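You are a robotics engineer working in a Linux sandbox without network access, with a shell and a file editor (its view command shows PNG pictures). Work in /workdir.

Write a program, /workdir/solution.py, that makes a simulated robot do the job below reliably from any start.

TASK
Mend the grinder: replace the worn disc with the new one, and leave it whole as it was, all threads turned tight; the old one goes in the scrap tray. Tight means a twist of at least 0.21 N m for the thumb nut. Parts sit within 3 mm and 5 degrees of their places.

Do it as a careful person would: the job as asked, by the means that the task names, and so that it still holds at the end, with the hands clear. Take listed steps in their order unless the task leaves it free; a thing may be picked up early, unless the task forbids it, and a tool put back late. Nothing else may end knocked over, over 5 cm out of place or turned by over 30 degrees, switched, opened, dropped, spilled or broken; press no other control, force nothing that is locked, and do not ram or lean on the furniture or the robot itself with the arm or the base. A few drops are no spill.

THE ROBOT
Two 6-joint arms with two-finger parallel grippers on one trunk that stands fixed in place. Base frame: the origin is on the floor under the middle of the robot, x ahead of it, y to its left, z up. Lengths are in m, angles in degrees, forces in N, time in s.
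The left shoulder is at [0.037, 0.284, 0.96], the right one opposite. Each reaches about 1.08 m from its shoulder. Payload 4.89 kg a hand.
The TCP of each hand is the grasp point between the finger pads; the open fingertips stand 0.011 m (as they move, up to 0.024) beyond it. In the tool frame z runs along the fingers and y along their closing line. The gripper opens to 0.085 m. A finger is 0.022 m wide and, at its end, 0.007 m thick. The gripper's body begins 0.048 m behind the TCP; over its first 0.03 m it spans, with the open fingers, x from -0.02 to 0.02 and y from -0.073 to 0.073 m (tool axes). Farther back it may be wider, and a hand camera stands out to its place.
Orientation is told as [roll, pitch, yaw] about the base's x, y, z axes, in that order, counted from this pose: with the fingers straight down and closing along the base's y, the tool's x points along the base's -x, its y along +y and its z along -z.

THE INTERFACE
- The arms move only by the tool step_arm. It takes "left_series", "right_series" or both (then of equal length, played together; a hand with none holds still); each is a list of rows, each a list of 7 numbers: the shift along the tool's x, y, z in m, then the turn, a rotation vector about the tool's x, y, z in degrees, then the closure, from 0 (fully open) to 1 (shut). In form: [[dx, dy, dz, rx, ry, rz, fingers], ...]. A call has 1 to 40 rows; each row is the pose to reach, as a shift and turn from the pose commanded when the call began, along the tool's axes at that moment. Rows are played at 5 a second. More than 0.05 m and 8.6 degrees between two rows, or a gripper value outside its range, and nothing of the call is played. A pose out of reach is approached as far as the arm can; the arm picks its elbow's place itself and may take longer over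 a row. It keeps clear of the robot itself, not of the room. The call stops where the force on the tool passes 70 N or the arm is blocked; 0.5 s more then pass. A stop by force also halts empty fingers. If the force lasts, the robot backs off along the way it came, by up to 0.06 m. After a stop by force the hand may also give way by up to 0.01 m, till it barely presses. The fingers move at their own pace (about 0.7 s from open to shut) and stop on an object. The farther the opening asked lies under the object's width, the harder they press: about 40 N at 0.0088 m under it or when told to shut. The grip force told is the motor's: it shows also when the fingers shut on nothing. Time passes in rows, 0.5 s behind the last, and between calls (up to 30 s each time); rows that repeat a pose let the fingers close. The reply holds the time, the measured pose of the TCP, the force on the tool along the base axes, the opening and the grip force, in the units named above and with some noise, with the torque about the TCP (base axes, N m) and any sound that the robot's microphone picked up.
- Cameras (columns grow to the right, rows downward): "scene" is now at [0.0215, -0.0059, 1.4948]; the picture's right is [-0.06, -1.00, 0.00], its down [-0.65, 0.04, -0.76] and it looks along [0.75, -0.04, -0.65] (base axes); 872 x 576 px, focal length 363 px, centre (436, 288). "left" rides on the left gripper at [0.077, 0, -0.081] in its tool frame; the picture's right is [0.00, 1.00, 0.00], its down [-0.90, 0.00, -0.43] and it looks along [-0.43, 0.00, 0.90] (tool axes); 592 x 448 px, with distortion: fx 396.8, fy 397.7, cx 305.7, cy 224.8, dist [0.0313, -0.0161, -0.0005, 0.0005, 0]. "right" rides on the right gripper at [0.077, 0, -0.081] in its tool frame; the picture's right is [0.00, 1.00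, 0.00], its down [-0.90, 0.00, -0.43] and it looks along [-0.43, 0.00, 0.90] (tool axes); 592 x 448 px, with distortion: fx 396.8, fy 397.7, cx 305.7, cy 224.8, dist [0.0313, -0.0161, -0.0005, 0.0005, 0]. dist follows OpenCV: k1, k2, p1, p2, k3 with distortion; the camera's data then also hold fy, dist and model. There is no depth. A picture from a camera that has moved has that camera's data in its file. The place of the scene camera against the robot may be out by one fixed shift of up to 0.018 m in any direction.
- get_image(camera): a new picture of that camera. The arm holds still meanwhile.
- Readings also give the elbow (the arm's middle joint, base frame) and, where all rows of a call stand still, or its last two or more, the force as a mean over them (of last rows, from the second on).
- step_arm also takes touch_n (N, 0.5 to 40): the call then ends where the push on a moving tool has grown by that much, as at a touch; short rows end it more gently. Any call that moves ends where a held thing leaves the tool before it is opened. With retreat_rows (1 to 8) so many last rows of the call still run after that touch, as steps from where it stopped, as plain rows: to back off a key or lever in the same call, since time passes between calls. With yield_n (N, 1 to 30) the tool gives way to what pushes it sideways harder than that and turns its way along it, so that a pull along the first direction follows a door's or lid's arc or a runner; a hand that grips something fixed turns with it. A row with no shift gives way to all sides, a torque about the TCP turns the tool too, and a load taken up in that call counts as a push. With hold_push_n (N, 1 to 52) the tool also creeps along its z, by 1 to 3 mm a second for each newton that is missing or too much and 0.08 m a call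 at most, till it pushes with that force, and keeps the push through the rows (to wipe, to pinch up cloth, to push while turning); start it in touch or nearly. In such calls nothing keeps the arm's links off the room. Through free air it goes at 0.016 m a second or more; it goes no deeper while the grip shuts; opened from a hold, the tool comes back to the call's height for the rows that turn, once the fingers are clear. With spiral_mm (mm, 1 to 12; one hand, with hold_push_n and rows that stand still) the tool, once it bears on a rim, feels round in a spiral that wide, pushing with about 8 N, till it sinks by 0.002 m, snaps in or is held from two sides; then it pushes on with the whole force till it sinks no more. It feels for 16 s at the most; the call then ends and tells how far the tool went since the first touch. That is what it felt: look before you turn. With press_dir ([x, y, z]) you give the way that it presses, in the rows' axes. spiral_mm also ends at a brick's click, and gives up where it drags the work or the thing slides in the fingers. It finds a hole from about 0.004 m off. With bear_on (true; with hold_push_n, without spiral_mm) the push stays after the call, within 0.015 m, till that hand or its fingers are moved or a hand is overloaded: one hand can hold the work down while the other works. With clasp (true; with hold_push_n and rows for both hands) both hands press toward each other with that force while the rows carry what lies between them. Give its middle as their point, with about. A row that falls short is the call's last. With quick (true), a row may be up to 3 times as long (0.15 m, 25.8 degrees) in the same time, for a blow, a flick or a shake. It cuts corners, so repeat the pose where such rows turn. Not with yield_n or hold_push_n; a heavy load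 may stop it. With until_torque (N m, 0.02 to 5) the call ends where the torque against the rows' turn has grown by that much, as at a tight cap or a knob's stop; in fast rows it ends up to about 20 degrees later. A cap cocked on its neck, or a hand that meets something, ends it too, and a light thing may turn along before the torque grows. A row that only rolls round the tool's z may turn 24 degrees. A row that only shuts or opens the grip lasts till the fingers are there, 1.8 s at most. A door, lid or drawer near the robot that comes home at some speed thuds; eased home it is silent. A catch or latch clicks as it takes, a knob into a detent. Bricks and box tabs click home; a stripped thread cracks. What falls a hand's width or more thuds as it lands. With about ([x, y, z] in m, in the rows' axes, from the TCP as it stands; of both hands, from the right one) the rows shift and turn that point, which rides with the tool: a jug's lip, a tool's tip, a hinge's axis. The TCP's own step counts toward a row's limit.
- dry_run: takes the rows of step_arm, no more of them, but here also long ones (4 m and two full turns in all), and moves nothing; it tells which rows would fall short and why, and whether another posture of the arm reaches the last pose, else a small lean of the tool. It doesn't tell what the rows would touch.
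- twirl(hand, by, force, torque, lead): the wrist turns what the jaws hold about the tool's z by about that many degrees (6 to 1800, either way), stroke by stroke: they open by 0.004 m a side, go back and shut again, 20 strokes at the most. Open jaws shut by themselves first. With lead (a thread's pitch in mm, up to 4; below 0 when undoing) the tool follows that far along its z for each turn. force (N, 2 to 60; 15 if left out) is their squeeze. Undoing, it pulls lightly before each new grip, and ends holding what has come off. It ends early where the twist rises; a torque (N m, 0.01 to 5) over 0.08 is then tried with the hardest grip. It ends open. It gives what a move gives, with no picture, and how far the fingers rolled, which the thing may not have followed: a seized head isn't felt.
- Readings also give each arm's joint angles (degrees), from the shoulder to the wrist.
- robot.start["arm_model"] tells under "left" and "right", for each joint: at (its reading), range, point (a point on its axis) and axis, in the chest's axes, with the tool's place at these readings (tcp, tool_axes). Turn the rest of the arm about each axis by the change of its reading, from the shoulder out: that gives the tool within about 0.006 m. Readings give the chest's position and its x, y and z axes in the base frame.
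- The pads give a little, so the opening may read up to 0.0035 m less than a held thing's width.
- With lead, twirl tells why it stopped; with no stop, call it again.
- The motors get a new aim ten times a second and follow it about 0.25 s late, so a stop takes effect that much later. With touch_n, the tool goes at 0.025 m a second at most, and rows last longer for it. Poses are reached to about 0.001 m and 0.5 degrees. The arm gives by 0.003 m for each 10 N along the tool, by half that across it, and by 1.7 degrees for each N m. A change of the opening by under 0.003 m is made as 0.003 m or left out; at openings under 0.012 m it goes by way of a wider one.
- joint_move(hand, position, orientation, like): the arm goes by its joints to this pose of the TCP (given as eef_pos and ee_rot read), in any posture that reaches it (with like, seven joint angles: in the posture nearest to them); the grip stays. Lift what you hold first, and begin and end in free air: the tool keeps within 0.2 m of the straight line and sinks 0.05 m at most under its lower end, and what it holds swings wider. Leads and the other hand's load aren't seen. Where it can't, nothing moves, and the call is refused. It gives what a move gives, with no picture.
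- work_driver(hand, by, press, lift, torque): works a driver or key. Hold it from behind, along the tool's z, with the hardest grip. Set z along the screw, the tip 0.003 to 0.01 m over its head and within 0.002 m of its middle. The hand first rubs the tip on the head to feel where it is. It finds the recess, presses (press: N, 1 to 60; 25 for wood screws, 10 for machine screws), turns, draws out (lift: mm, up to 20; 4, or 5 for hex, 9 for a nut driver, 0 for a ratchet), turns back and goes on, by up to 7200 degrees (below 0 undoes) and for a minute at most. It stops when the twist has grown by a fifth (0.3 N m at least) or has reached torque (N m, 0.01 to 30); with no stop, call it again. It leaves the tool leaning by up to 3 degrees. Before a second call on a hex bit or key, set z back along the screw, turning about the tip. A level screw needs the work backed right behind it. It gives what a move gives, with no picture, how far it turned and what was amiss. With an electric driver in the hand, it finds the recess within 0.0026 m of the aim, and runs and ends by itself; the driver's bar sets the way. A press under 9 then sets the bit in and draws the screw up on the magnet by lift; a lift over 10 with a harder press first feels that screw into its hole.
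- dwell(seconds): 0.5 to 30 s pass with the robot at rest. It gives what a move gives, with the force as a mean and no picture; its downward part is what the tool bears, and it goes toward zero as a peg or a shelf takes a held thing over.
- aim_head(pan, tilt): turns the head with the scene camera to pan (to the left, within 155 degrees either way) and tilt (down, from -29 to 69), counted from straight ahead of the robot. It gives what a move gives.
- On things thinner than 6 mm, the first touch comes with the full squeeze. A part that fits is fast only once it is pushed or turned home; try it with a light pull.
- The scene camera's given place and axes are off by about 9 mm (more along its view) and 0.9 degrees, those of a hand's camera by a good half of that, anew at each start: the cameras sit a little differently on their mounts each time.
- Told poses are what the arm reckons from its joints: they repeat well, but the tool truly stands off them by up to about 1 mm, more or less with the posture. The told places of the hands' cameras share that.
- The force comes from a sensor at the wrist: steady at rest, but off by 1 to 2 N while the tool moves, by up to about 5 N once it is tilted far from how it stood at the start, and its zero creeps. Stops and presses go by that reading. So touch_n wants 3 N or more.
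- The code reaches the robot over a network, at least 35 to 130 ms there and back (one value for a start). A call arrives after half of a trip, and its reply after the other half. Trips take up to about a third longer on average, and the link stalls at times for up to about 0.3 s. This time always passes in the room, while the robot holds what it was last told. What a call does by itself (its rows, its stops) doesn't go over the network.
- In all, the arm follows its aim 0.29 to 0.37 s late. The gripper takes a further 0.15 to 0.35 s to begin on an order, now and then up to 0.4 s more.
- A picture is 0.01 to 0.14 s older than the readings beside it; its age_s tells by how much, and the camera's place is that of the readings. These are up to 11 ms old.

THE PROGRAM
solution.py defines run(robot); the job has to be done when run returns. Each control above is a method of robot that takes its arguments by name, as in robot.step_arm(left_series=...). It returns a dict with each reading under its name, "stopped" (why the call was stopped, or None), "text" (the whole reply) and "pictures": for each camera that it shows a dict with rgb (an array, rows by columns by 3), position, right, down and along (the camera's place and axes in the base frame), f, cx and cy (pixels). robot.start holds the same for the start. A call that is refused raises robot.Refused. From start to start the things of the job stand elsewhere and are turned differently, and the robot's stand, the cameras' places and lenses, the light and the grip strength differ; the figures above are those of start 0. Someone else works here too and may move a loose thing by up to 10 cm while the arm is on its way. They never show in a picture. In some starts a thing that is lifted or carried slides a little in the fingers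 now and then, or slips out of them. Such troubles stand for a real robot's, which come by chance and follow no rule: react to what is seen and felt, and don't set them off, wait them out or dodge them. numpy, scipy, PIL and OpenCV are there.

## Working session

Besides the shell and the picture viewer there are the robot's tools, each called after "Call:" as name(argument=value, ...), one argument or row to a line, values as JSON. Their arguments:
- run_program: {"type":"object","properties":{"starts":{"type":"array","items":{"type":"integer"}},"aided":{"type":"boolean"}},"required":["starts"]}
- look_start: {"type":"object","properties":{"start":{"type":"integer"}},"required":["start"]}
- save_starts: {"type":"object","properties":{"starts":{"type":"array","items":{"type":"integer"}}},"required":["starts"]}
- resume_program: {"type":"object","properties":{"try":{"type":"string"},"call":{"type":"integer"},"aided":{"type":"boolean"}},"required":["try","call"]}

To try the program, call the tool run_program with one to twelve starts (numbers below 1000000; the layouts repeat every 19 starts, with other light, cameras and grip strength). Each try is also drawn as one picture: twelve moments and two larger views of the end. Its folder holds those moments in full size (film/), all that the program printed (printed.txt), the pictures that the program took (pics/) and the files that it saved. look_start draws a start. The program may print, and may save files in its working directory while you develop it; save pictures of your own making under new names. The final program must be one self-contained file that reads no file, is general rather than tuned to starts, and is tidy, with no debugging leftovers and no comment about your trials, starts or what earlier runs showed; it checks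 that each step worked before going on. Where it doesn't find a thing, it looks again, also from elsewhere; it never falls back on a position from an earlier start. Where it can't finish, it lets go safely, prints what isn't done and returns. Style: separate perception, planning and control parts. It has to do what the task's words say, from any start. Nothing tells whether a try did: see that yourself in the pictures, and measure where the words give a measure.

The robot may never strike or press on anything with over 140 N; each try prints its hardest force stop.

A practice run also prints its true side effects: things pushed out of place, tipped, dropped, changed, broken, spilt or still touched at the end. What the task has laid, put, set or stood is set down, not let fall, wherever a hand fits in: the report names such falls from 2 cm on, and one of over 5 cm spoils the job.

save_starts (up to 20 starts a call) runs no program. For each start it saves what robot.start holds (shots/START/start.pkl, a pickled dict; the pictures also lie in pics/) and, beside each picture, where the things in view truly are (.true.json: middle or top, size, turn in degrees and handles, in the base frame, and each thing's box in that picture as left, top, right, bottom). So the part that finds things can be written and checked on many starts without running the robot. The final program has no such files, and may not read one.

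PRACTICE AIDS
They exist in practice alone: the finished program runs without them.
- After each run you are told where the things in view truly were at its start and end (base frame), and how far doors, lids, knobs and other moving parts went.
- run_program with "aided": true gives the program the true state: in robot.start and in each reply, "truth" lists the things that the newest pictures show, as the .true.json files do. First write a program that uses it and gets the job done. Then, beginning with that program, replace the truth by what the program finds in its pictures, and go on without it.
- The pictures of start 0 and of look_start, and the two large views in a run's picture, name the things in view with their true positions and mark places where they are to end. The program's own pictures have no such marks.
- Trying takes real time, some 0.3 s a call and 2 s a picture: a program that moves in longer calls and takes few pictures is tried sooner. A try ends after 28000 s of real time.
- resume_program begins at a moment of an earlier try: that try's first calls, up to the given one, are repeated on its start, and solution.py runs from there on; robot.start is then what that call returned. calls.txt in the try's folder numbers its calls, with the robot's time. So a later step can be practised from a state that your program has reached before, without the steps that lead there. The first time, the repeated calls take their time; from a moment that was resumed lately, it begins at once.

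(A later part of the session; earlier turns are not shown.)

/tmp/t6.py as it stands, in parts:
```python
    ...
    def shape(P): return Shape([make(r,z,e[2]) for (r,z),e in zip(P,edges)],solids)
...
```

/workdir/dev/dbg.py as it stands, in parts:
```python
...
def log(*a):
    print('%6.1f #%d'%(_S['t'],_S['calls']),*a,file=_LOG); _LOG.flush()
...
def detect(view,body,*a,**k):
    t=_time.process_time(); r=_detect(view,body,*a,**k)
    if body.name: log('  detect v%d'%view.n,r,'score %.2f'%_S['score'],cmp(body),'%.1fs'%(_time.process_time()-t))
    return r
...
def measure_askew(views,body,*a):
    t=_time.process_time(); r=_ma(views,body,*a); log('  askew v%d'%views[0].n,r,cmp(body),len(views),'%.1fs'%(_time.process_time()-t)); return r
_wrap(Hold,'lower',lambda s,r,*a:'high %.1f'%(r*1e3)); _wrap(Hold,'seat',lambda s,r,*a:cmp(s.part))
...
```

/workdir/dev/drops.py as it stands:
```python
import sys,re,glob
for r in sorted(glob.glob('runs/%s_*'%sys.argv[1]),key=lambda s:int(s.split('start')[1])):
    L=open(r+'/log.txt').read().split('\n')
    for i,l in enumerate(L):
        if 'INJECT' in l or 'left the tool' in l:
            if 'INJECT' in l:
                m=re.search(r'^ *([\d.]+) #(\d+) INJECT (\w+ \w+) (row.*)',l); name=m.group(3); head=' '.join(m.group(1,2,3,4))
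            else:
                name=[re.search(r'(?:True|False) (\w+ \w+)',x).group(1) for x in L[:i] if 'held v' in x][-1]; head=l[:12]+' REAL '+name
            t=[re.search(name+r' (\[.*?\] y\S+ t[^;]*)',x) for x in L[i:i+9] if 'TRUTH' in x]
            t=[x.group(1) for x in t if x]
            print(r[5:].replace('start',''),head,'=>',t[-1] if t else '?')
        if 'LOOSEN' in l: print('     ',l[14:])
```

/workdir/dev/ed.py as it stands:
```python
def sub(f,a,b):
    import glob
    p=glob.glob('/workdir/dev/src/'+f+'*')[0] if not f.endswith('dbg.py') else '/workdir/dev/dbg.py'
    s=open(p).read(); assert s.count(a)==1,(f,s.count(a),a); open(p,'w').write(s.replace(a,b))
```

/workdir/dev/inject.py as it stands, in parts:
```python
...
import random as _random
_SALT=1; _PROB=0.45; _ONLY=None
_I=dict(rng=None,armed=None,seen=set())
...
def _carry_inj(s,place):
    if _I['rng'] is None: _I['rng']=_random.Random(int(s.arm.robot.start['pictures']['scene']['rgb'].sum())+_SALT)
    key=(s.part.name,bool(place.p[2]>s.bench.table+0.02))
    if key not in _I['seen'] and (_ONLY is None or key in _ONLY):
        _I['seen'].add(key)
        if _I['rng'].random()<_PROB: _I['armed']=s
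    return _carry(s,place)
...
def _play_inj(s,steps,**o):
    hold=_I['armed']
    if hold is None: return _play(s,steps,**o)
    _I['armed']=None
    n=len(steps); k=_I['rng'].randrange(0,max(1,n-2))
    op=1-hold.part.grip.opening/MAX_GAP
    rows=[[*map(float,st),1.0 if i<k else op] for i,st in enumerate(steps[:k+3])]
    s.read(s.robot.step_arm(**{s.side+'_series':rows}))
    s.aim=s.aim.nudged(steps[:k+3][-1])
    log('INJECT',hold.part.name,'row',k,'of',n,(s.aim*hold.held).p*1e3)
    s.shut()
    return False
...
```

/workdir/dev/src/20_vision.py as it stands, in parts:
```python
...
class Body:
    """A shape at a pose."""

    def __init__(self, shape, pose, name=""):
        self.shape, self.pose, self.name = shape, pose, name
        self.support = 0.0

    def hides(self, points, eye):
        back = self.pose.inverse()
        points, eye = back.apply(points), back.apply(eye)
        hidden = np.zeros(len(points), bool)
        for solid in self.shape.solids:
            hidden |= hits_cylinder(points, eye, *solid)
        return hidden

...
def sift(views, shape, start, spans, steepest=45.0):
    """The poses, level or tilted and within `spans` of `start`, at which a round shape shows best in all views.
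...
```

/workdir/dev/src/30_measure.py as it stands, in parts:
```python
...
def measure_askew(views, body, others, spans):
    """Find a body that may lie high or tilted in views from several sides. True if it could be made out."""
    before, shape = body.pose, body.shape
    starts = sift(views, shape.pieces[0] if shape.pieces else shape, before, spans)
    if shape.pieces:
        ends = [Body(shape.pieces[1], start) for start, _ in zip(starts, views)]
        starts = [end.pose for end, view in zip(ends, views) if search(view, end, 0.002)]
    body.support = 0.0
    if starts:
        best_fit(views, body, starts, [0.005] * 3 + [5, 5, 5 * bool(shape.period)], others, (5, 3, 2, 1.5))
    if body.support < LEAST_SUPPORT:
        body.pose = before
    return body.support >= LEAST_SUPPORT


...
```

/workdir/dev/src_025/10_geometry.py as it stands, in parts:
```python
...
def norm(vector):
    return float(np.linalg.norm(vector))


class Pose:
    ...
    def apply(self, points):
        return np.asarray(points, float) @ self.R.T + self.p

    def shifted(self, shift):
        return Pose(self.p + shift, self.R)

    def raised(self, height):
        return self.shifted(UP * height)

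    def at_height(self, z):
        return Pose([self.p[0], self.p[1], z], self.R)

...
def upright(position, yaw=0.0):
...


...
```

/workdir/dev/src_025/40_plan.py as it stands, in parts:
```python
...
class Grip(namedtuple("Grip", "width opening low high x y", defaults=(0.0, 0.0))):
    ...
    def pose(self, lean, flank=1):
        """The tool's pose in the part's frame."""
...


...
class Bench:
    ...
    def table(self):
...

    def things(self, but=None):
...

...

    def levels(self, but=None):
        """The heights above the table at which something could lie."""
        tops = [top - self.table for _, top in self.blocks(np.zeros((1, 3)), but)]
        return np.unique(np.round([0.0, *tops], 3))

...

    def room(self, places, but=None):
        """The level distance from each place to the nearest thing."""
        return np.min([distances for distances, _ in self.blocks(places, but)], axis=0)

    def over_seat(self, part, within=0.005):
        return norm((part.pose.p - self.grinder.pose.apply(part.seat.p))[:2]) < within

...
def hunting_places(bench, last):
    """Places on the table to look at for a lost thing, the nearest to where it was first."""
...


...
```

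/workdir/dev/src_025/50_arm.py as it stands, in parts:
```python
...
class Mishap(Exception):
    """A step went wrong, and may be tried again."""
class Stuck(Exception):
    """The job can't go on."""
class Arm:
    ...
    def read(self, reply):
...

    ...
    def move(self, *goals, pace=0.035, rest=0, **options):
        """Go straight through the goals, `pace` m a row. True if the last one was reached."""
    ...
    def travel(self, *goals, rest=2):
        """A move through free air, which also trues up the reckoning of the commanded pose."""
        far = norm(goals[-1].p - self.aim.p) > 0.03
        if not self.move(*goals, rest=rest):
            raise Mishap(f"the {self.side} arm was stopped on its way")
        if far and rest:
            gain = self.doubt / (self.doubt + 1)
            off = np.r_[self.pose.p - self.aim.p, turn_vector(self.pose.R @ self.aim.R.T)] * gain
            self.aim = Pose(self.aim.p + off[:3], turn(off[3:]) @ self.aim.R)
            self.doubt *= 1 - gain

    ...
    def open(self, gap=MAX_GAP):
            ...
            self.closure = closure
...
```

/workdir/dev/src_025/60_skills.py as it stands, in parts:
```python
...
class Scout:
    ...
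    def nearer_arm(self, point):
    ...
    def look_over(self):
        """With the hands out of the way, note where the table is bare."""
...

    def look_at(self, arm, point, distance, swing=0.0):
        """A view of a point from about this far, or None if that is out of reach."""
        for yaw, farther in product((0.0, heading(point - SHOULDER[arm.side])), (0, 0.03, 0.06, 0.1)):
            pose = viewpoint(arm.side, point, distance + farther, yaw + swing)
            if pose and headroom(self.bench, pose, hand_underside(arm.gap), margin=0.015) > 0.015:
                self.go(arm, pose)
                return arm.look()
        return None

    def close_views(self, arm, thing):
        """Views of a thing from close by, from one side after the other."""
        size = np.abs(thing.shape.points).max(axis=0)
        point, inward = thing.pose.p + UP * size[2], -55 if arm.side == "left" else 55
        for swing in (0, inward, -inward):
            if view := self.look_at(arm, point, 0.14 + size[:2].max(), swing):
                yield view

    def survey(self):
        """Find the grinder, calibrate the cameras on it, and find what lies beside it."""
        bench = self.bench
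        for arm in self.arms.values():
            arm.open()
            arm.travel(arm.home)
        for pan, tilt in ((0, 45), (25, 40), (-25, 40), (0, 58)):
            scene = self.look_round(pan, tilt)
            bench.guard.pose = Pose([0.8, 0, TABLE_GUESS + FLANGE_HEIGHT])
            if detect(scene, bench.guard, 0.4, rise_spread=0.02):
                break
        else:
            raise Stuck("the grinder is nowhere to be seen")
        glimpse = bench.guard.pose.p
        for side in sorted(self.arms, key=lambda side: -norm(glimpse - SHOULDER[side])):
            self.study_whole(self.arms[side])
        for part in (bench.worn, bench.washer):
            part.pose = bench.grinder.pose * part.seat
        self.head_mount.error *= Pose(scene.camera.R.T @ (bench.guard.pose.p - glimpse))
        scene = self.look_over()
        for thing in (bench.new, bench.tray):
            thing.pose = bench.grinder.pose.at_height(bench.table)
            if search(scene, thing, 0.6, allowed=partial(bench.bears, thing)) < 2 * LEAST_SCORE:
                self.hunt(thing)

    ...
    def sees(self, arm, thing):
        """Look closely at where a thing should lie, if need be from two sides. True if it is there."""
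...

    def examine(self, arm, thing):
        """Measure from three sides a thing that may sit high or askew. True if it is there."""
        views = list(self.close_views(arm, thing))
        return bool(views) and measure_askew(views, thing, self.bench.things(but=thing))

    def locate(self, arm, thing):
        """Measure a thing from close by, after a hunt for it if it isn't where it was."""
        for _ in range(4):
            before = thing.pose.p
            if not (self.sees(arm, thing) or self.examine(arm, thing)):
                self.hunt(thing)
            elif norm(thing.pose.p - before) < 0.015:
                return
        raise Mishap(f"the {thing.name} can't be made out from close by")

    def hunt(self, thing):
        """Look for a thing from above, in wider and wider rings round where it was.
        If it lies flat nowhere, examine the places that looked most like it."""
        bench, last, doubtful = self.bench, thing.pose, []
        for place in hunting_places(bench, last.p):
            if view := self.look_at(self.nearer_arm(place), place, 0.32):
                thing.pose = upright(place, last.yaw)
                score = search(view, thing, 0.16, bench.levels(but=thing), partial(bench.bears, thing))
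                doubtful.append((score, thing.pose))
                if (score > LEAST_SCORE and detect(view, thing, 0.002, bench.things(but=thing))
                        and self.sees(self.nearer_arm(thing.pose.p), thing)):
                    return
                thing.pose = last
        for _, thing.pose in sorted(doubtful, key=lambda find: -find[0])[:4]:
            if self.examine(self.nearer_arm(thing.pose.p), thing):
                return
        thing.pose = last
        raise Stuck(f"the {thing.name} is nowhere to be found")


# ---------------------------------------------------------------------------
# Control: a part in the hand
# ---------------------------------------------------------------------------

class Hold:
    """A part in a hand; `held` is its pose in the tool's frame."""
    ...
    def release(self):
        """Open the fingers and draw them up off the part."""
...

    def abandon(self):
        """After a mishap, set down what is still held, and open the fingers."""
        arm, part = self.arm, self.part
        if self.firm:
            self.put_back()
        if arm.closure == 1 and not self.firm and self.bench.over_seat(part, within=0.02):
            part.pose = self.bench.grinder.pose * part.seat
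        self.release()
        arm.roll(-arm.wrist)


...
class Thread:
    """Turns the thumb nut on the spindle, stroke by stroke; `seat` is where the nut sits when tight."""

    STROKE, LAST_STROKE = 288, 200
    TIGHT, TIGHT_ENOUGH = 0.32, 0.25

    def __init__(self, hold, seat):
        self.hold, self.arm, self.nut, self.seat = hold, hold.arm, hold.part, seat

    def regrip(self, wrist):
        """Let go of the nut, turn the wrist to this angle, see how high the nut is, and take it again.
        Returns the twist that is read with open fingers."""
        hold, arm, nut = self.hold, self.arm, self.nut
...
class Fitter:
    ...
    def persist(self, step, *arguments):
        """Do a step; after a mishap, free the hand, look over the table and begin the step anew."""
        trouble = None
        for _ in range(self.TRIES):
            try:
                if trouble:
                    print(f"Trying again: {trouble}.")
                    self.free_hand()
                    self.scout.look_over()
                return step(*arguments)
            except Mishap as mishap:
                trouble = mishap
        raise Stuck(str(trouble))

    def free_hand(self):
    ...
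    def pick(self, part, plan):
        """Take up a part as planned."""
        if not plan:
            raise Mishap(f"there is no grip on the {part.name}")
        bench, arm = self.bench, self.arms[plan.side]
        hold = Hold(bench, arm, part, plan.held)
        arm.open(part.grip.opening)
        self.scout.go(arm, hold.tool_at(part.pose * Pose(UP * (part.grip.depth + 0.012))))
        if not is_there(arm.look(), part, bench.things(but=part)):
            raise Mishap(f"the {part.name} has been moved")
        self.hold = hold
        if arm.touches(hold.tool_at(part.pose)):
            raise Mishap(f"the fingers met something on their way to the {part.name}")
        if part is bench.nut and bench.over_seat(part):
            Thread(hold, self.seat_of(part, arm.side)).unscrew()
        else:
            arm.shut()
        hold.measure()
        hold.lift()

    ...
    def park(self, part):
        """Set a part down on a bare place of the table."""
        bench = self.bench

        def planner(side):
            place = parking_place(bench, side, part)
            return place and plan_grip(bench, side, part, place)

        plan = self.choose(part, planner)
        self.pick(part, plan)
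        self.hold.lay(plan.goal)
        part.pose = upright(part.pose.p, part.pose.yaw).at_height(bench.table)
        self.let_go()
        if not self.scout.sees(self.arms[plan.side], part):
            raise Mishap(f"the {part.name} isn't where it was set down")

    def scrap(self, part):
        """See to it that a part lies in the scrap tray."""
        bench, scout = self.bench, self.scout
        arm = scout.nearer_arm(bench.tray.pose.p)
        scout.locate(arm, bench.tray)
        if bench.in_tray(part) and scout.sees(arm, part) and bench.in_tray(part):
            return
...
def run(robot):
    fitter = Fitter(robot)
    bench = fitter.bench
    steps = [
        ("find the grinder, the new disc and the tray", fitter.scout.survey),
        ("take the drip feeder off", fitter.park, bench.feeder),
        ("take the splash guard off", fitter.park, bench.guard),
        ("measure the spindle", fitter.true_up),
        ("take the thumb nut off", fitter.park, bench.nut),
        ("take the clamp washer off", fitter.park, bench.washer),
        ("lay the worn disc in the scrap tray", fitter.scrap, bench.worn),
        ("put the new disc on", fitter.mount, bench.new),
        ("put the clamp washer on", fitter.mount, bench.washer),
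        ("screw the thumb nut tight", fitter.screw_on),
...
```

```bash
cd /workdir; python3 - <<'E'
import sys; sys.path.insert(0,'dev')
from ed import sub
sub('20','''    """A shape at a pose."""

    def __init__(self, shape, pose, name=""):
        self.shape, self.pose, self.name = shape, pose, name
        self.support = 0.0
''','''    """A shape at a pose; a `lost` body is known to be only somewhere near it."""

    def __init__(self, shape, pose, name=""):
        self.shape, self.pose, self.name = shape, pose, name
        self.support, self.lost = 0.0, False
''')
s=open('dev/src/40_plan.py').read()
a=s.index('    def levels('); b=s.index('    def room(')
s=s[:a]+s[b:]
open('dev/src/40_plan.py','w').write(s)
sub('40','''    def over_seat(self''','''    def vacant(self, places, but=None):
        return self.room(places, but) > 0

    def lies_free(self, part):
        """Whether a part lies flat on the table and touches nothing else."""
        return (abs(part.pose.p[2] - self.table) < 0.003 and part.pose.tilt < 5
                and self.room(part.pose.apply(part.underside), but=part).min() > 0.005)

    def over_seat(self''')
sub('60','''    def close_views(self, arm, thing):
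        """Views of a thing from close by, from one side after the other."""
        size = np.abs(thing.shape.points).max(axis=0)
        point, inward = thing.pose.p + UP * size[2], -55 if arm.side == "left" else 55
        for swing in (0, inward, -inward):
            if view := self.look_at(arm, point, 0.14 + size[:2].max(), swing):
                yield view
''','''    def views_round(self, arm, point, distance):
        """Views of a point from one side after the other."""
        inward = -55 if arm.side == "left" else 55
        for swing in (0, inward, -inward):
            if view := self.look_at(arm, point, distance, swing):
                yield view

    def close_views(self, arm, thing):
        size = np.abs(thing.shape.points).max(axis=0)
        return self.views_round(arm, thing.pose.apply(UP * size[2]), 0.14 + size[:2].max())
''')
sub('60','allowed=partial(bench.bears, thing)) < 2','allowed=partial(bench.vacant, but=thing)) < 2')
s=open('dev/src/60_skills.py').read()
a=s.index('    def examine('); b=s.index('# -----',a)
s=s[:a]+'''    def examine(self, arm, thing):
        """Measure from three sides a thing that may sit high or askew. True if it is there."""
        views = list(self.close_views(arm, thing))
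        return measure_askew(views, thing, self.bench.things(but=thing), (0.025, 0.025, 0.03))

    def makes_out(self, arm, thing):
        """Measure a thing as it is thought to lie, and more thoroughly if that fits badly. True if it is there."""
        seen = self.sees(arm, thing)
        return (seen and thing.support > FAIR_SUPPORT) or self.examine(arm, thing) or seen

    def locate(self, arm, thing):
        """Measure a thing from close by, after a hunt for it if it isn't where it was."""
        for _ in range(4):
            before = thing.pose.p
            if not self.makes_out(arm, thing):
                self.hunt(thing)
            elif norm(thing.pose.p - before) < 0.015:
                return
        raise Mishap(f"the {thing.name} can't be made out from close by")

    def hunt(self, thing):
        """Look for a thing from high above, in wider and wider rings round where it was."""
        last, thing.lost = thing.pose, False
        for place in hunting_places(self.bench, last.p):
            for _ in self.sightings(thing, upright(place, last.yaw)):
                if self.makes_out(self.nearer_arm(thing.pose.p), thing):
                    return
        thing.pose = last
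        raise Stuck(f"the {thing.name} is nowhere to be found")

    def sightings(self, thing, place):
        """Put the thing, in turn, at each pose near a place where it seems to be: flat on the table, or askew."""
        arm, others, views = self.nearer_arm(place.p), self.bench.things(but=thing), []
        arm.open()
        for view in self.views_round(arm, place.p + UP * 0.02, 0.31):
            views.append(view)
            thing.pose = place
            if detect(view, thing, 0.16, others, allowed=partial(self.bench.vacant, but=thing)):
                yield
        thing.pose = place.raised(0.05)
        if measure_askew(views, thing, others, (0.13, 0.13, 0.06)) and thing.support > FAIR_SUPPORT:
            yield


'''+s[b:]
open('dev/src/60_skills.py','w').write(s)
sub('30','''    starts = sift(views, shape.pieces[0] if shape.pieces else shape, before, spans)
''','''    starts = sift(views, shape.pieces[0] if shape.pieces else shape, before, spans) if views else []
''')
sub('60','''        if arm.closure == 1 and not self.firm and self.bench.over_seat(part, within=0.02):
            part.pose = self.bench.grinder.pose * part.seat
        self.release()
''','''        if arm.closure == 1 and not self.firm:
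            self.note_fall()
        self.release()
''')
sub('60','''    def abandon(self):''','''    def note_fall(self):
        """Reckon where the part fell: back into its seat, or a little behind where the hand has stopped."""
        bench, part = self.bench, self.part
        if bench.over_seat(part, within=0.02):
            part.pose = bench.grinder.pose * part.seat
        else:
            back = self.origin.p - part.pose.p
            part.pose = part.pose.shifted(back * 0.05 / max(norm(back), 0.05)).at_height(bench.table)
            part.lost = True

    def abandon(self):''')
sub('60','''        """Do a step; after a mishap, free the hand, look over the table and begin the step anew."""
        trouble = None
        for _ in range(self.TRIES):
            try:
                if trouble:
                    print(f"Trying again: {trouble}.")
                    self.free_hand()
                    self.scout.look_over()
''','''        """Do a step; after a mishap, free the hand, take stock of the table and begin the step anew."""
        trouble = None
        for _ in range(self.TRIES):
            try:
                if trouble:
                    print(f"Trying again: {trouble}.")
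                    self.free_hand()
                    self.scout.take_stock()
''')
sub('60','''    def look_at(self, arm''','''    def take_stock(self):
        """Look over the table, find what was lost, and see whether that has pushed other things."""
        bench = self.bench
        self.look_over()
        for thing in bench.things():
            if thing.lost:
                self.hunt(thing)
                for other in bench.neighbours(thing):
                    self.sees(self.nearer_arm(other.pose.p), other)

    def look_at(self, arm''')
sub('40','''    def over_seat(self''','''    def neighbours(self, thing):
        """The things on the table that lie near this one."""
        return [other for other in self.things(but=thing)
                if other.pose.p[2] < self.table + 0.01 and norm(other.pose.p - thing.pose.p) < 0.16]

    def over_seat(self''')
sub('60','''            raise Mishap(f"the {part.name} has been moved")''','''            part.lost = True
            raise Mishap(f"the {part.name} has been moved")''')
sub('60','''        if not self.scout.sees(self.arms[plan.side], part):
            raise Mishap(f"the {part.name} isn't where it was set down")
''','''        if not self.scout.sees(self.arms[plan.side], part):
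            part.lost = True
            raise Mishap(f"the {part.name} isn't where it was set down")

    def take_off(self, part):
        """See to it that a part of the grinder lies on the table."""
        if not self.bench.lies_free(part):
            self.park(part)
''')
s=open('dev/src/60_skills.py').read().replace('off", fitter.park,','off", fitter.take_off,')
open('dev/src/60_skills.py','w').write(s)
sub('60','TIGHT, TIGHT_ENOUGH = 0.32, 0.25','TIGHT, TIGHT_ENOUGH = 0.35, 0.27')
sub('60','''        if not self.move(*goals, rest=rest):''','''        if not self.move(*goals, rest=rest):''') if 0 else None
sub('dbg.py',"log('  askew v%d'%views[0].n,","log('  askew v%d'%(views[0].n if views else -1),")
E
sed -i 's/^_SALT=1; _PROB=0.45/_SALT=2; _PROB=0.5/; s/if r and not _I.get(.probed.) and _I\[.rng.\].random()<0.5/if 0/' dev/inject.py
python3 - <<'E'
s=open('/workdir/dev/inject.py').read()
s=s.replace("k=_I['rng'].randrange(0,max(1,n-2))","k=_I['rng'].randrange(0,max(1,n-2 if _I['rng'].random()<0.5 else min(n-2,7)))")
s=s.replace("if _I['rng'].random()<_PROB:","if _I['rng'].random()<(_PROB if key!=('drip feeder',False) else 0.15):")
open('/workdir/dev/inject.py','w').write(s)
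E
dev/mk.sh dev/dbg.py dev/inject.py; cat dev/src/*.py | awk 'length>120'
```

```text
(no output)
```

Call:
run_program(
  starts=[0,1,2,4,5,6,9,10,12,13,15,16],
  aided=true,
)

```text
start 0: the program ran to its end; ended at 1039 s after 516 calls; force stops 0; side effects: none; picture: runs/027_start0/film.png
truly, at the start (base frame, m): new disc middle [0.762, 0.191, 0.752], turned 129.0 degrees; clamp washer middle [0.8, 0.0, 0.831], turned -90.0 degrees; splash guard middle [0.8, 0.0, 0.822], turned -90.0 degrees; drip feeder middle [0.865, -0.005, 0.89], turned -90.0 degrees; thumb nut middle [0.8, 0.0, 0.844], turned -90.0 degrees; worn disc middle [0.8, 0.0, 0.814], turned -90.0 degrees; lap scrap top [0.774, -0.21, 0.744], turned -105.0 degrees; scrap tray middle [0.774, -0.21, 0.754], turned -105.0 degrees
truly, at the end (base frame, m): new disc middle [0.8, -0.001, 0.814], turned 128.0 degrees; clamp washer middle [0.8, -0.001, 0.831], turned -83.0 degrees; splash guard middle [0.8, 0.0, 0.822], turned -114.0 degrees; drip feeder middle [0.865, -0.005, 0.89], turned -90.0 degrees; thumb nut middle [0.8, 0.0, 0.844], turned -43.0 degrees; worn disc middle [0.774, -0.21, 0.756], turned -113.0 degrees; lap scrap top [0.774, -0.21, 0.744], turned -105.0 degrees
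Trying again: the splash guard isn't in the fingers.
Trying again: the thumb nut isn't in the fingers.
Trying again: the clamp washer isn't in the fingers.
The thumb nut took a twist of 0.49 N m.
Trying again: the splash guard isn't in the fingers.
The grinder is whole again with the new disc, and the worn one is in the scrap tray.

start 1: the program ran to its end; ended at 956 s after 496 calls; force stops 0; side effects: none; picture: runs/027_start1/film.png
truly, at the start (base frame, m): new disc middle [0.852, 0.293, 0.752], turned 137.0 degrees; clamp washer middle [0.85, 0.1, 0.831], turned -90.0 degrees; splash guard middle [0.85, 0.1, 0.822], turned -90.0 degrees; drip feeder middle [0.915, 0.095, 0.89], turned -90.0 degrees; thumb nut middle [0.85, 0.1, 0.844], turned -90.0 degrees; worn disc middle [0.85, 0.1, 0.814], turned -90.0 degrees; lap scrap top [0.866, -0.145, 0.744], turned -100.0 degrees
truly, at the end (base frame, m): new disc middle [0.85, 0.1, 0.814], turned 137.0 degrees; clamp washer middle [0.85, 0.099, 0.831], turned -90.0 degrees; splash guard middle [0.85, 0.1, 0.822], turned -103.0 degrees; drip feeder middle [0.915, 0.095, 0.89], turned -90.0 degrees; thumb nut middle [0.85, 0.1, 0.844], turned 32.0 degrees; worn disc middle [0.868, -0.146, 0.756], turned -104.0 degrees; lap scrap top [0.866, -0.145, 0.744], turned -100.0 degrees
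Trying again: the drip feeder isn't in the fingers.
Trying again: the splash guard isn't in the fingers.
Trying again: the thumb nut isn't in the fingers.
The thumb nut took a twist of 0.37 N m.
Trying again: the drip feeder isn't in the fingers.
The grinder is whole again with the new disc, and the worn one is in the scrap tray.

start 2: the program ran to its end; ended at 1238 s after 403 calls; force stops 0; side effects: lap worn was dropped, not set down; picture: runs/027_start2/film.png
truly, at the start (base frame, m): new disc middle [0.919, 0.297, 0.752], turned 93.0 degrees; clamp washer middle [0.85, 0.1, 0.831], turned -90.0 degrees; splash guard middle [0.85, 0.1, 0.822], turned -90.0 degrees; drip feeder middle [0.915, 0.095, 0.89], turned -90.0 degrees; thumb nut middle [0.85, 0.1, 0.844], turned -90.0 degrees; worn disc middle [0.85, 0.1, 0.814], turned -90.0 degrees; lap scrap top [0.805, -0.114, 0.744], turned -83.0 degrees
truly, at the end (base frame, m): new disc middle [0.919, 0.297, 0.752], turned 93.0 degrees; clamp washer middle [0.817, 0.24, 0.744], turned -69.0 degrees; splash guard middle [0.791, 0.501, 0.76], turned -89.0 degrees; drip feeder middle [0.817, 0.31, 0.771], turned -106.0 degrees; thumb nut middle [0.89, 0.64, 0.749], turned -78.0 degrees; worn disc middle [0.846, -0.056, 0.763], turned 116.0 degrees; lap scrap top [0.804, -0.114, 0.744], turned -84.0 degrees
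Trying again: the drip feeder isn't in the fingers.
Trying again: the clamp washer isn't in the fingers.
Trying again: the worn disc isn't in the fingers.
Stopped: the worn disc is nowhere to be found. Not done: lay the worn disc in the scrap tray; put the new disc on; put the clamp washer on; screw the thumb nut tight; put the splash guard on; put the drip feeder on; make sure that the worn disc is still in the tray.

start 4: the program ran to its end; ended at 1093 s after 458 calls; force stops 0; side effects: lap worn was dropped, not set down; picture: runs/027_start4/film.png
truly, at the start (base frame, m): new disc middle [0.824, 0.189, 0.752], turned 104.0 degrees; clamp washer middle [0.8, 0.0, 0.831], turned -90.0 degrees; splash guard middle [0.8, 0.0, 0.822], turned -90.0 degrees; drip feeder middle [0.865, -0.005, 0.89], turned -90.0 degrees; thumb nut middle [0.8, 0.0, 0.844], turned -90.0 degrees; worn disc middle [0.8, 0.0, 0.814], turned -90.0 degrees; lap scrap top [0.867, -0.197, 0.744], turned -83.0 degrees
truly, at the end (base frame, m): new disc middle [0.663, 0.144, 0.752], turned -147.0 degrees; clamp washer middle [0.876, 0.423, 0.744], turned -90.0 degrees; splash guard middle [0.729, 0.511, 0.76], turned -101.0 degrees; drip feeder middle [0.75, 0.335, 0.771], turned -90.0 degrees; thumb nut middle [0.68, -0.17, 0.749], turned -73.0 degrees; worn disc middle [0.851, -0.186, 0.756], turned -114.0 degrees; lap scrap top [0.864, -0.201, 0.744], turned -82.0 degrees
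Trying again: the splash guard isn't in the fingers.
Trying again: the clamp washer isn't in the fingers.
Trying again: the worn disc isn't in the fingers.
Trying again: the new disc isn't in the fingers.
Stopped: the new disc is nowhere to be found. Not done: put the new disc on; put the clamp washer on; screw the thumb nut tight; put the splash guard on; put the drip feeder on; make sure that the worn disc is still in the tray.

start 5: the program ran to its end; ended at 1354 s after 653 calls; force stops 0; side effects: none; picture: runs/027_start5/film.png
truly, at the start (base frame, m): new disc middle [0.865, 0.21, 0.752], turned -22.0 degrees; clamp washer middle [0.8, 0.0, 0.831], turned -90.0 degrees; splash guard middle [0.8, 0.0, 0.822], turned -90.0 degrees; drip feeder middle [0.865, -0.005, 0.89], turned -90.0 degrees; thumb nut middle [0.8, 0.0, 0.844], turned -90.0 degrees; worn disc middle [0.8, 0.0, 0.814], turned -90.0 degrees; lap scrap top [0.783, -0.276, 0.744], turned -69.0 degrees; scrap tray middle [0.783, -0.276, 0.754], turned -69.0 degrees
truly, at the end (base frame, m): new disc middle [0.8, 0.0, 0.814], turned -24.0 degrees; clamp washer middle [0.8, 0.0, 0.831], turned -93.0 degrees; splash guard middle [0.801, 0.0, 0.822], turned -108.0 degrees; drip feeder middle [0.887, -0.462, 0.764], turned -10.0 degrees; thumb nut middle [0.8, 0.0, 0.844], turned 58.0 degrees; worn disc middle [0.783, -0.276, 0.756], turned -68.0 degrees; lap scrap top [0.783, -0.276, 0.744], turned -69.0 degrees
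Trying again: the splash guard isn't in the fingers.
Trying again: the thumb nut isn't in the fingers.
Trying again: the worn disc isn't in the fingers.
Trying again: the new disc isn't in the fingers.
Trying again: the clamp washer isn't in the fingers.
The thumb nut took a twist of 0.44 N m.
Trying again: the splash guard isn't in the fingers.
Trying again: the drip feeder isn't in the fingers.
Stopped: the drip feeder is nowhere to be found. Not done: put the drip feeder on; make sure that the worn disc is still in the tray.

start 6: the program ran to its end; ended at 1136 s after 591 calls; force stops 0; side effects: none; picture: runs/027_start6/film.png
truly, at the start (base frame, m): new disc middle [0.86, 0.219, 0.752], turned -39.0 degrees; clamp washer middle [0.8, 0.0, 0.831], turned -90.0 degrees; splash guard middle [0.8, 0.0, 0.822], turned -90.0 degrees; drip feeder middle [0.865, -0.005, 0.89], turned -90.0 degrees; thumb nut middle [0.8, 0.0, 0.844], turned -90.0 degrees; worn disc middle [0.8, 0.0, 0.814], turned -90.0 degrees; lap scrap top [0.761, -0.218, 0.744], turned -81.0 degrees; scrap tray middle [0.761, -0.218, 0.754], turned -81.0 degrees
truly, at the end (base frame, m): new disc middle [0.8, 0.0, 0.814], turned -22.0 degrees; clamp washer middle [0.8, -0.001, 0.831], turned -97.0 degrees; splash guard middle [0.8, 0.0, 0.822], turned -79.0 degrees; drip feeder middle [0.865, -0.005, 0.89], turned -90.0 degrees; thumb nut middle [0.8, 0.0, 0.844], turned -14.0 degrees; worn disc middle [0.765, -0.201, 0.756], turned -90.0 degrees; lap scrap top [0.761, -0.221, 0.744], turned -80.0 degrees
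Trying again: the drip feeder isn't in the fingers.
Trying again: the splash guard isn't in the fingers.
Trying again: the worn disc isn't in the fingers.
Trying again: the new disc isn't in the fingers.
Trying again: the clamp washer isn't in the fingers.
The thumb nut took a twist of 0.41 N m.
Trying again: the splash guard isn't in the fingers.
Trying again: the drip feeder isn't in the fingers.
The grinder is whole again with the new disc, and the worn one is in the scrap tray.

start 9: the program ran to its end; ended at 556 s after 211 calls; force stops 0; side effects: none; picture: runs/027_start9/film.png
truly, at the start (base frame, m): new disc middle [0.787, 0.216, 0.752], turned -92.0 degrees; clamp washer middle [0.8, 0.0, 0.831], turned -90.0 degrees; splash guard middle [0.8, 0.0, 0.822], turned -90.0 degrees; drip feeder middle [0.865, -0.005, 0.89], turned -90.0 degrees; thumb nut middle [0.8, 0.0, 0.844], turned -90.0 degrees; worn disc middle [0.8, 0.0, 0.814], turned -90.0 degrees; lap scrap top [0.787, -0.262, 0.744], turned -110.0 degrees; scrap tray middle [0.787, -0.262, 0.754], turned -110.0 degrees
truly, at the end (base frame, m): new disc middle [0.787, 0.216, 0.752], turned -92.0 degrees; clamp washer middle [0.8, 0.0, 0.831], turned -90.0 degrees; splash guard middle [0.8, 0.0, 0.822], turned -90.0 degrees; drip feeder middle [0.785, -0.321, 0.775], turned 72.0 degrees; thumb nut middle [0.8, 0.0, 0.844], turned -90.0 degrees; worn disc middle [0.8, 0.0, 0.814], turned -90.0 degrees; lap scrap top [0.786, -0.266, 0.744], turned -111.0 degrees
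Trying again: the drip feeder isn't in the fingers.
Stopped: the drip feeder is nowhere to be found. Not done: take the drip feeder off; take the splash guard off; measure the spindle; take the thumb nut off; take the clamp washer off; lay the worn disc in the scrap tray; put the new disc on; put the clamp washer on; screw the thumb nut tight; put the splash guard on; put the drip feeder on; make sure that the worn disc is still in the tray.

start 10: the program ran to its end; ended at 465 s after 177 calls; force stops 0; side effects: none; picture: runs/027_start10/film.png
truly, at the start (base frame, m): new disc middle [0.829, 0.187, 0.752], turned -32.0 degrees; clamp washer middle [0.8, 0.0, 0.831], turned -90.0 degrees; splash guard middle [0.8, 0.0, 0.822], turned -90.0 degrees; drip feeder middle [0.865, -0.005, 0.89], turned -90.0 degrees; thumb nut middle [0.8, 0.0, 0.844], turned -90.0 degrees; worn disc middle [0.8, 0.0, 0.814], turned -90.0 degrees; lap scrap top [0.773, -0.22, 0.744], turned -77.0 degrees
truly, at the end (base frame, m): new disc middle [0.829, 0.187, 0.752], turned -32.0 degrees; clamp washer middle [0.8, 0.0, 0.831], turned -90.0 degrees; splash guard middle [0.8, 0.0, 0.822], turned -90.0 degrees; drip feeder middle [0.934, -0.14, 0.764], turned -23.0 degrees; thumb nut middle [0.8, 0.0, 0.844], turned -90.0 degrees; worn disc middle [0.8, 0.0, 0.814], turned -90.0 degrees; lap scrap top [0.771, -0.221, 0.744], turned -77.0 degrees
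Trying again: the drip feeder isn't in the fingers.
Stopped: the drip feeder is nowhere to be found. Not done: take the drip feeder off; take the splash guard off; measure the spindle; take the thumb nut off; take the clamp washer off; lay the worn disc in the scrap tray; put the new disc on; put the clamp washer on; screw the thumb nut tight; put the splash guard on; put the drip feeder on; make sure that the worn disc is still in the tray.

start 12: the program ran to its end; ended at 1055 s after 523 calls; force stops 0; side effects: none; picture: runs/027_start12/film.png
truly, at the start (base frame, m): new disc middle [0.761, 0.145, 0.752], turned 39.0 degrees; clamp washer middle [0.8, -0.05, 0.831], turned -90.0 degrees; splash guard middle [0.8, -0.05, 0.822], turned -90.0 degrees; drip feeder middle [0.865, -0.055, 0.89], turned -90.0 degrees; thumb nut middle [0.8, -0.05, 0.844], turned -90.0 degrees; worn disc middle [0.8, -0.05, 0.814], turned -90.0 degrees; lap scrap top [0.744, -0.246, 0.744], turned -89.0 degrees; scrap tray middle [0.744, -0.246, 0.754], turned -89.0 degrees
truly, at the end (base frame, m): new disc middle [0.8, -0.05, 0.814], turned 39.0 degrees; clamp washer middle [0.8, -0.05, 0.831], turned -90.0 degrees; splash guard middle [0.801, -0.05, 0.822], turned -92.0 degrees; drip feeder middle [0.865, -0.056, 0.89], turned -90.0 degrees; thumb nut middle [0.8, -0.05, 0.844], turned 21.0 degrees; worn disc middle [0.745, -0.245, 0.756], turned -90.0 degrees; lap scrap top [0.744, -0.246, 0.744], turned -89.0 degrees
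Trying again: the thumb nut isn't in the fingers.
Trying again: the thumb nut isn't in the fingers.
The thumb nut took a twist of 0.36 N m.
Trying again: the splash guard isn't in the fingers.
Trying again: the drip feeder isn't in the fingers.
Trying again: the drip feeder has been moved.
The grinder is whole again with the new disc, and the worn one is in the scrap tray.

start 13: the program ran to its end; ended at 1378 s after 625 calls; force stops 0; side effects: none; picture: runs/027_start13/film.png
truly, at the start (base frame, m): new disc middle [0.786, 0.321, 0.752], turned -39.0 degrees; clamp washer middle [0.8, 0.1, 0.831], turned -90.0 degrees; splash guard middle [0.8, 0.1, 0.822], turned -90.0 degrees; drip feeder middle [0.865, 0.095, 0.89], turned -90.0 degrees; thumb nut middle [0.8, 0.1, 0.844], turned -90.0 degrees; worn disc middle [0.8, 0.1, 0.814], turned -90.0 degrees; lap scrap top [0.734, -0.144, 0.744], turned -82.0 degrees
truly, at the end (base frame, m): new disc middle [0.8, 0.1, 0.814], turned -38.0 degrees; clamp washer middle [0.8, 0.1, 0.831], turned -90.0 degrees; splash guard middle [0.721, 0.621, 0.76], turned -100.0 degrees; drip feeder middle [0.851, 0.496, 0.771], turned -90.0 degrees; thumb nut middle [0.74, 0.232, 0.749], turned -25.0 degrees; worn disc middle [0.735, -0.142, 0.756], turned -97.0 degrees; lap scrap top [0.734, -0.144, 0.744], turned -82.0 degrees
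Trying again: the splash guard isn't in the fingers.
Trying again: the thumb nut isn't in the fingers.
Trying again: the worn disc isn't in the fingers.
Trying again: the thumb nut won't go home.
Trying again: the thumb nut won't go home.
Trying again: the thumb nut won't go home.
Trying again: the thumb nut won't go home.
Trying again: the thumb nut won't go home.
Stopped: the fingers met something on their way to the thumb nut. Not done: screw the thumb nut tight; put the splash guard on; put the drip feeder on; make sure that the worn disc is still in the tray.

start 15: the program ran to its end; ended at 944 s after 478 calls; force stops 0; side effects: none; picture: runs/027_start15/film.png
truly, at the start (base frame, m): new disc middle [0.822, 0.213, 0.752], turned 8.0 degrees; clamp washer middle [0.8, -0.05, 0.831], turned -90.0 degrees; splash guard middle [0.8, -0.05, 0.822], turned -90.0 degrees; drip feeder middle [0.865, -0.055, 0.89], turned -90.0 degrees; thumb nut middle [0.8, -0.05, 0.844], turned -90.0 degrees; worn disc middle [0.8, -0.05, 0.814], turned -90.0 degrees; lap scrap top [0.79, -0.296, 0.744], turned -83.0 degrees; scrap tray middle [0.79, -0.296, 0.754], turned -83.0 degrees
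truly, at the end (base frame, m): new disc middle [0.8, -0.05, 0.814], turned 21.0 degrees; clamp washer middle [0.829, -0.346, 0.752], turned 145.0 degrees; splash guard middle [0.691, -0.5, 0.76], turned -91.0 degrees; drip feeder middle [0.85, -0.526, 0.771], turned -90.0 degrees; thumb nut middle [0.705, 0.133, 0.749], turned -130.0 degrees; worn disc middle [0.791, -0.296, 0.756], turned -85.0 degrees; lap scrap top [0.79, -0.296, 0.744], turned -83.0 degrees
Trying again: the splash guard isn't in the fingers.
Trying again: the thumb nut isn't in the fingers.
Trying again: the clamp washer isn't in the fingers.
Trying again: the clamp washer isn't in the fingers.
Trying again: the clamp washer isn't in the fingers.
Trying again: the clamp washer isn't in the fingers.
Trying again: the clamp washer can't be made out from close by.
Trying again: the clamp washer can't be made out from close by.
Trying again: there is no grip on the clamp washer.
Trying again: the clamp washer can't be made out from close by.
Stopped: the clamp washer can't be made out from close by. Not done: put the clamp washer on; screw the thumb nut tight; put the splash guard on; put the drip feeder on; make sure that the worn disc is still in the tray.

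start 16: the program ran to its end; ended at 199 s after 100 calls; force stops 0; side effects: none; picture: runs/027_start16/film.png
truly, at the start (base frame, m): new disc middle [0.738, 0.263, 0.752], turned 172.0 degrees; clamp washer middle [0.8, 0.0, 0.831], turned -90.0 degrees; splash guard middle [0.8, 0.0, 0.822], turned -90.0 degrees; drip feeder middle [0.865, -0.005, 0.89], turned -90.0 degrees; thumb nut middle [0.8, 0.0, 0.844], turned -90.0 degrees; worn disc middle [0.8, 0.0, 0.814], turned -90.0 degrees; lap scrap top [0.829, -0.279, 0.744], turned -75.0 degrees
truly, at the end (base frame, m): new disc middle [0.738, 0.263, 0.752], turned 172.0 degrees; clamp washer middle [0.8, 0.0, 0.831], turned -90.0 degrees; splash guard middle [0.8, 0.0, 0.822], turned -90.0 degrees; drip feeder middle [0.856, -0.277, 0.775], turned -88.0 degrees; thumb nut middle [0.8, 0.0, 0.844], turned -90.0 degrees; worn disc middle [0.8, 0.0, 0.814], turned -90.0 degrees; lap scrap top [0.828, -0.279, 0.744], turned -75.0 degrees
Trying again: the drip feeder isn't in the fingers.
Trying again: there is no grip on the drip feeder.
Trying again: there is no grip on the drip feeder.
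Trying again: there is no grip on the drip feeder.
Trying again: there is no grip on the drip feeder.
Stopped: there is no grip on the drip feeder. Not done: take the drip feeder off; take the splash guard off; measure the spindle; take the thumb nut off; take the clamp washer off; lay the worn disc in the scrap tray; put the new disc on; put the clamp washer on; screw the thumb nut tight; put the splash guard on; put the drip feeder on; make sure that the worn disc is still in the tray.
```

```bash
cd /workdir; python3 dev/drops.py 027
```

```text
027_0 125.9 65 splash guard row 6 of 33 [ 805.1 -135.7  863.1] => [788, -145, 795] y-116.0 t27
027_0 437.7 212 thumb nut row 16 of 32 [ 737.7 -354.2  820.4] => [742, -321, 749] y-111.0 t0
027_0 641.3 310 clamp washer row 5 of 33 [ 721.  -452.6  835.9] => [712, -467, 744] y-86.0 t0
027_0 905.6 451 splash guard row 11 of 24 [809.  151.8 844.1] => [814, 182, 760] y-116.0 t0
027_1 87.4 45 drip feeder row 16 of 23 [809.8 432.6 785.6] => [862, 420, 778] y-102.0 t20
027_1 130.3 72 splash guard row 0 of 30 [849.1 119.1 921.1] => [848, 126, 828] y-103.0 t1
027_1 610.3 318 thumb nut row 0 of 19 [739.  342.3 784.9] => [729, 361, 749] y-69.0 t0
027_1 860.5 452 drip feeder row 5 of 21 [859.7 309.9 785. ] => [905, 343, 771] y-92.0 t0
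027_2 86.9 45 drip feeder row 11 of 16 [760.3 319.9 784.2] => [817, 310, 771] y-106.0 t0
027_2 369.9 198 clamp washer row 7 of 32 [816.1 273.7 834.9] => [817, 240, 744] y-69.0 t0
027_2 450.3 232 worn disc row 3 of 14 [829.    3.2 855.8] => [846, -56, 763] y116.0 t180
027_4 125.8 65 splash guard row 4 of 29 [803.2  96.2 887.6] => [749, 107, 797] y-109.0 t32
027_4 445.3 228 clamp washer row 22 of 26 [878.6 440.3 784.5] => [876, 423, 744] y-90.0 t0
027_4 510.7 257 worn disc row 6 of 14 [ 849.9 -142.4  842.6] => [851, -186, 756] y-114.0 t0
027_4 604.1 293 new disc row 6 of 14 [806.7  57.5 881.5] => [663, 144, 752] y-147.0 t180
027_5 126.7 66 splash guard row 5 of 29 [ 780.3 -117.8  887.4] => [765, -110, 797] y-97.0 t33
027_5 437.4 212 thumb nut row 8 of 15 [709.  166.7 785.9] => [720, 143, 749] y-86.0 t0
027_5 539.6 262 worn disc row 1 of 17 [797.7 -59.3 883. ] => [774, -136, 756] y-73.0 t4
027_5 661.9 320 new disc row 5 of 15 [829.5  95.3 857.9] => [846, 145, 752] y-24.0 t0
027_5 757.0 372 clamp washer row 16 of 30 [828.2 173.1 791.5] => [834, 202, 744] y-93.0 t0
027_5 988.0 497 splash guard row 14 of 23 [787.5  78.2 889.1] => [788, 132, 795] y-112.0 t30
027_5 1098.8 550 drip feeder row 2 of 30 [ 831.2 -451.9  786. ] => [887, -462, 764] y-10.0 t90
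027_6   92.5 #47   REAL drip feeder => [838, -446, 771] y-70.0 t0
027_6 136.4 71 splash guard row 9 of 32 [ 767.8 -197.   825.3] => [756, -217, 782] y-74.0 t15
027_6 501.1 258 worn disc row 11 of 15 [ 760.3 -221.1  802.5] => [764, -202, 756] y-90.0 t0
027_6 587.8 294 new disc row 0 of 16 [855.7 200.5 784.6] => [861, 217, 752] y-37.0 t0
027_6 699.8 346 clamp washer row 10 of 25 [ 743.2 -190.6  802.3] => [731, -246, 754] y-105.0 t19
027_6 967.4 500 splash guard row 1 of 32 [ 717.4 -511.5  835.3] => [708, -554, 760] y-79.0 t0
027_6 1057.0 550 drip feeder row 3 of 26 [ 822.  -366.5  784.1] => [880, -366, 771] y-112.0 t0
027_9 86.9 47 drip feeder row 5 of 28 [ 812.7 -133.8  847.9] => [785, -321, 775] y72.0 t90
027_10 90.2 47 drip feeder row 7 of 26 [ 835.2 -172.4  804.1] => [934, -140, 764] y-23.0 t90
027_12 360.3 178 thumb nut row 20 of 23 [ 718.2 -429.9  784.6] => [719, -426, 749] y-117.0 t0
027_12 618.5 297 thumb nut row 5 of 24 [ 743.8 -313.1  802.8] => [737, -341, 749] y-104.0 t0
027_12 834.4 409 splash guard row 3 of 31 [ 737.9 -502.   835.5] => [735, -538, 760] y-92.0 t0
027_12 930.4 460 drip feeder row 1 of 25 [ 811.4 -421.1  784.8] => [856, -451, 771] y-96.0 t0
027_13 125.4 65 splash guard row 13 of 30 [762.3 374.9 810.6] => [789, 340, 760] y-100.0 t0
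027_13 395.0 207 thumb nut row 11 of 23 [722.  340.7 784.6] => ?
027_13 521.0 267 worn disc row 4 of 16 [769.3 -12.2 842.6] => [779, -21, 783] y-109.0 t44
027_15 127.8 65 splash guard row 6 of 32 [ 777.9 -185.4  863.6] => [785, -163, 811] y-90.0 t19
027_15  415.1 #209  REAL thumb nut => [705, 133, 749] y-130.0 t0
027_15  473.9 #237  REAL clamp washer => [800, -50, 831] y-90.0 t0
027_15 506.9 255 clamp washer row 2 of 34 [ 799.9 -127.1  857.8] => [802, -84, 822] y-86.0 t32
027_15  567.5 #284  REAL clamp washer => [803, -482, 744] y-82.0 t0
027_15 751.5 362 clamp washer row 11 of 27 [ 802.5 -266.   803.2] => [829, -346, 752] y145.0 t166
027_16 93.4 47 drip feeder row 16 of 29 [ 758.  -339.7  804.5] => [856, -277, 775] y-88.0 t0
```

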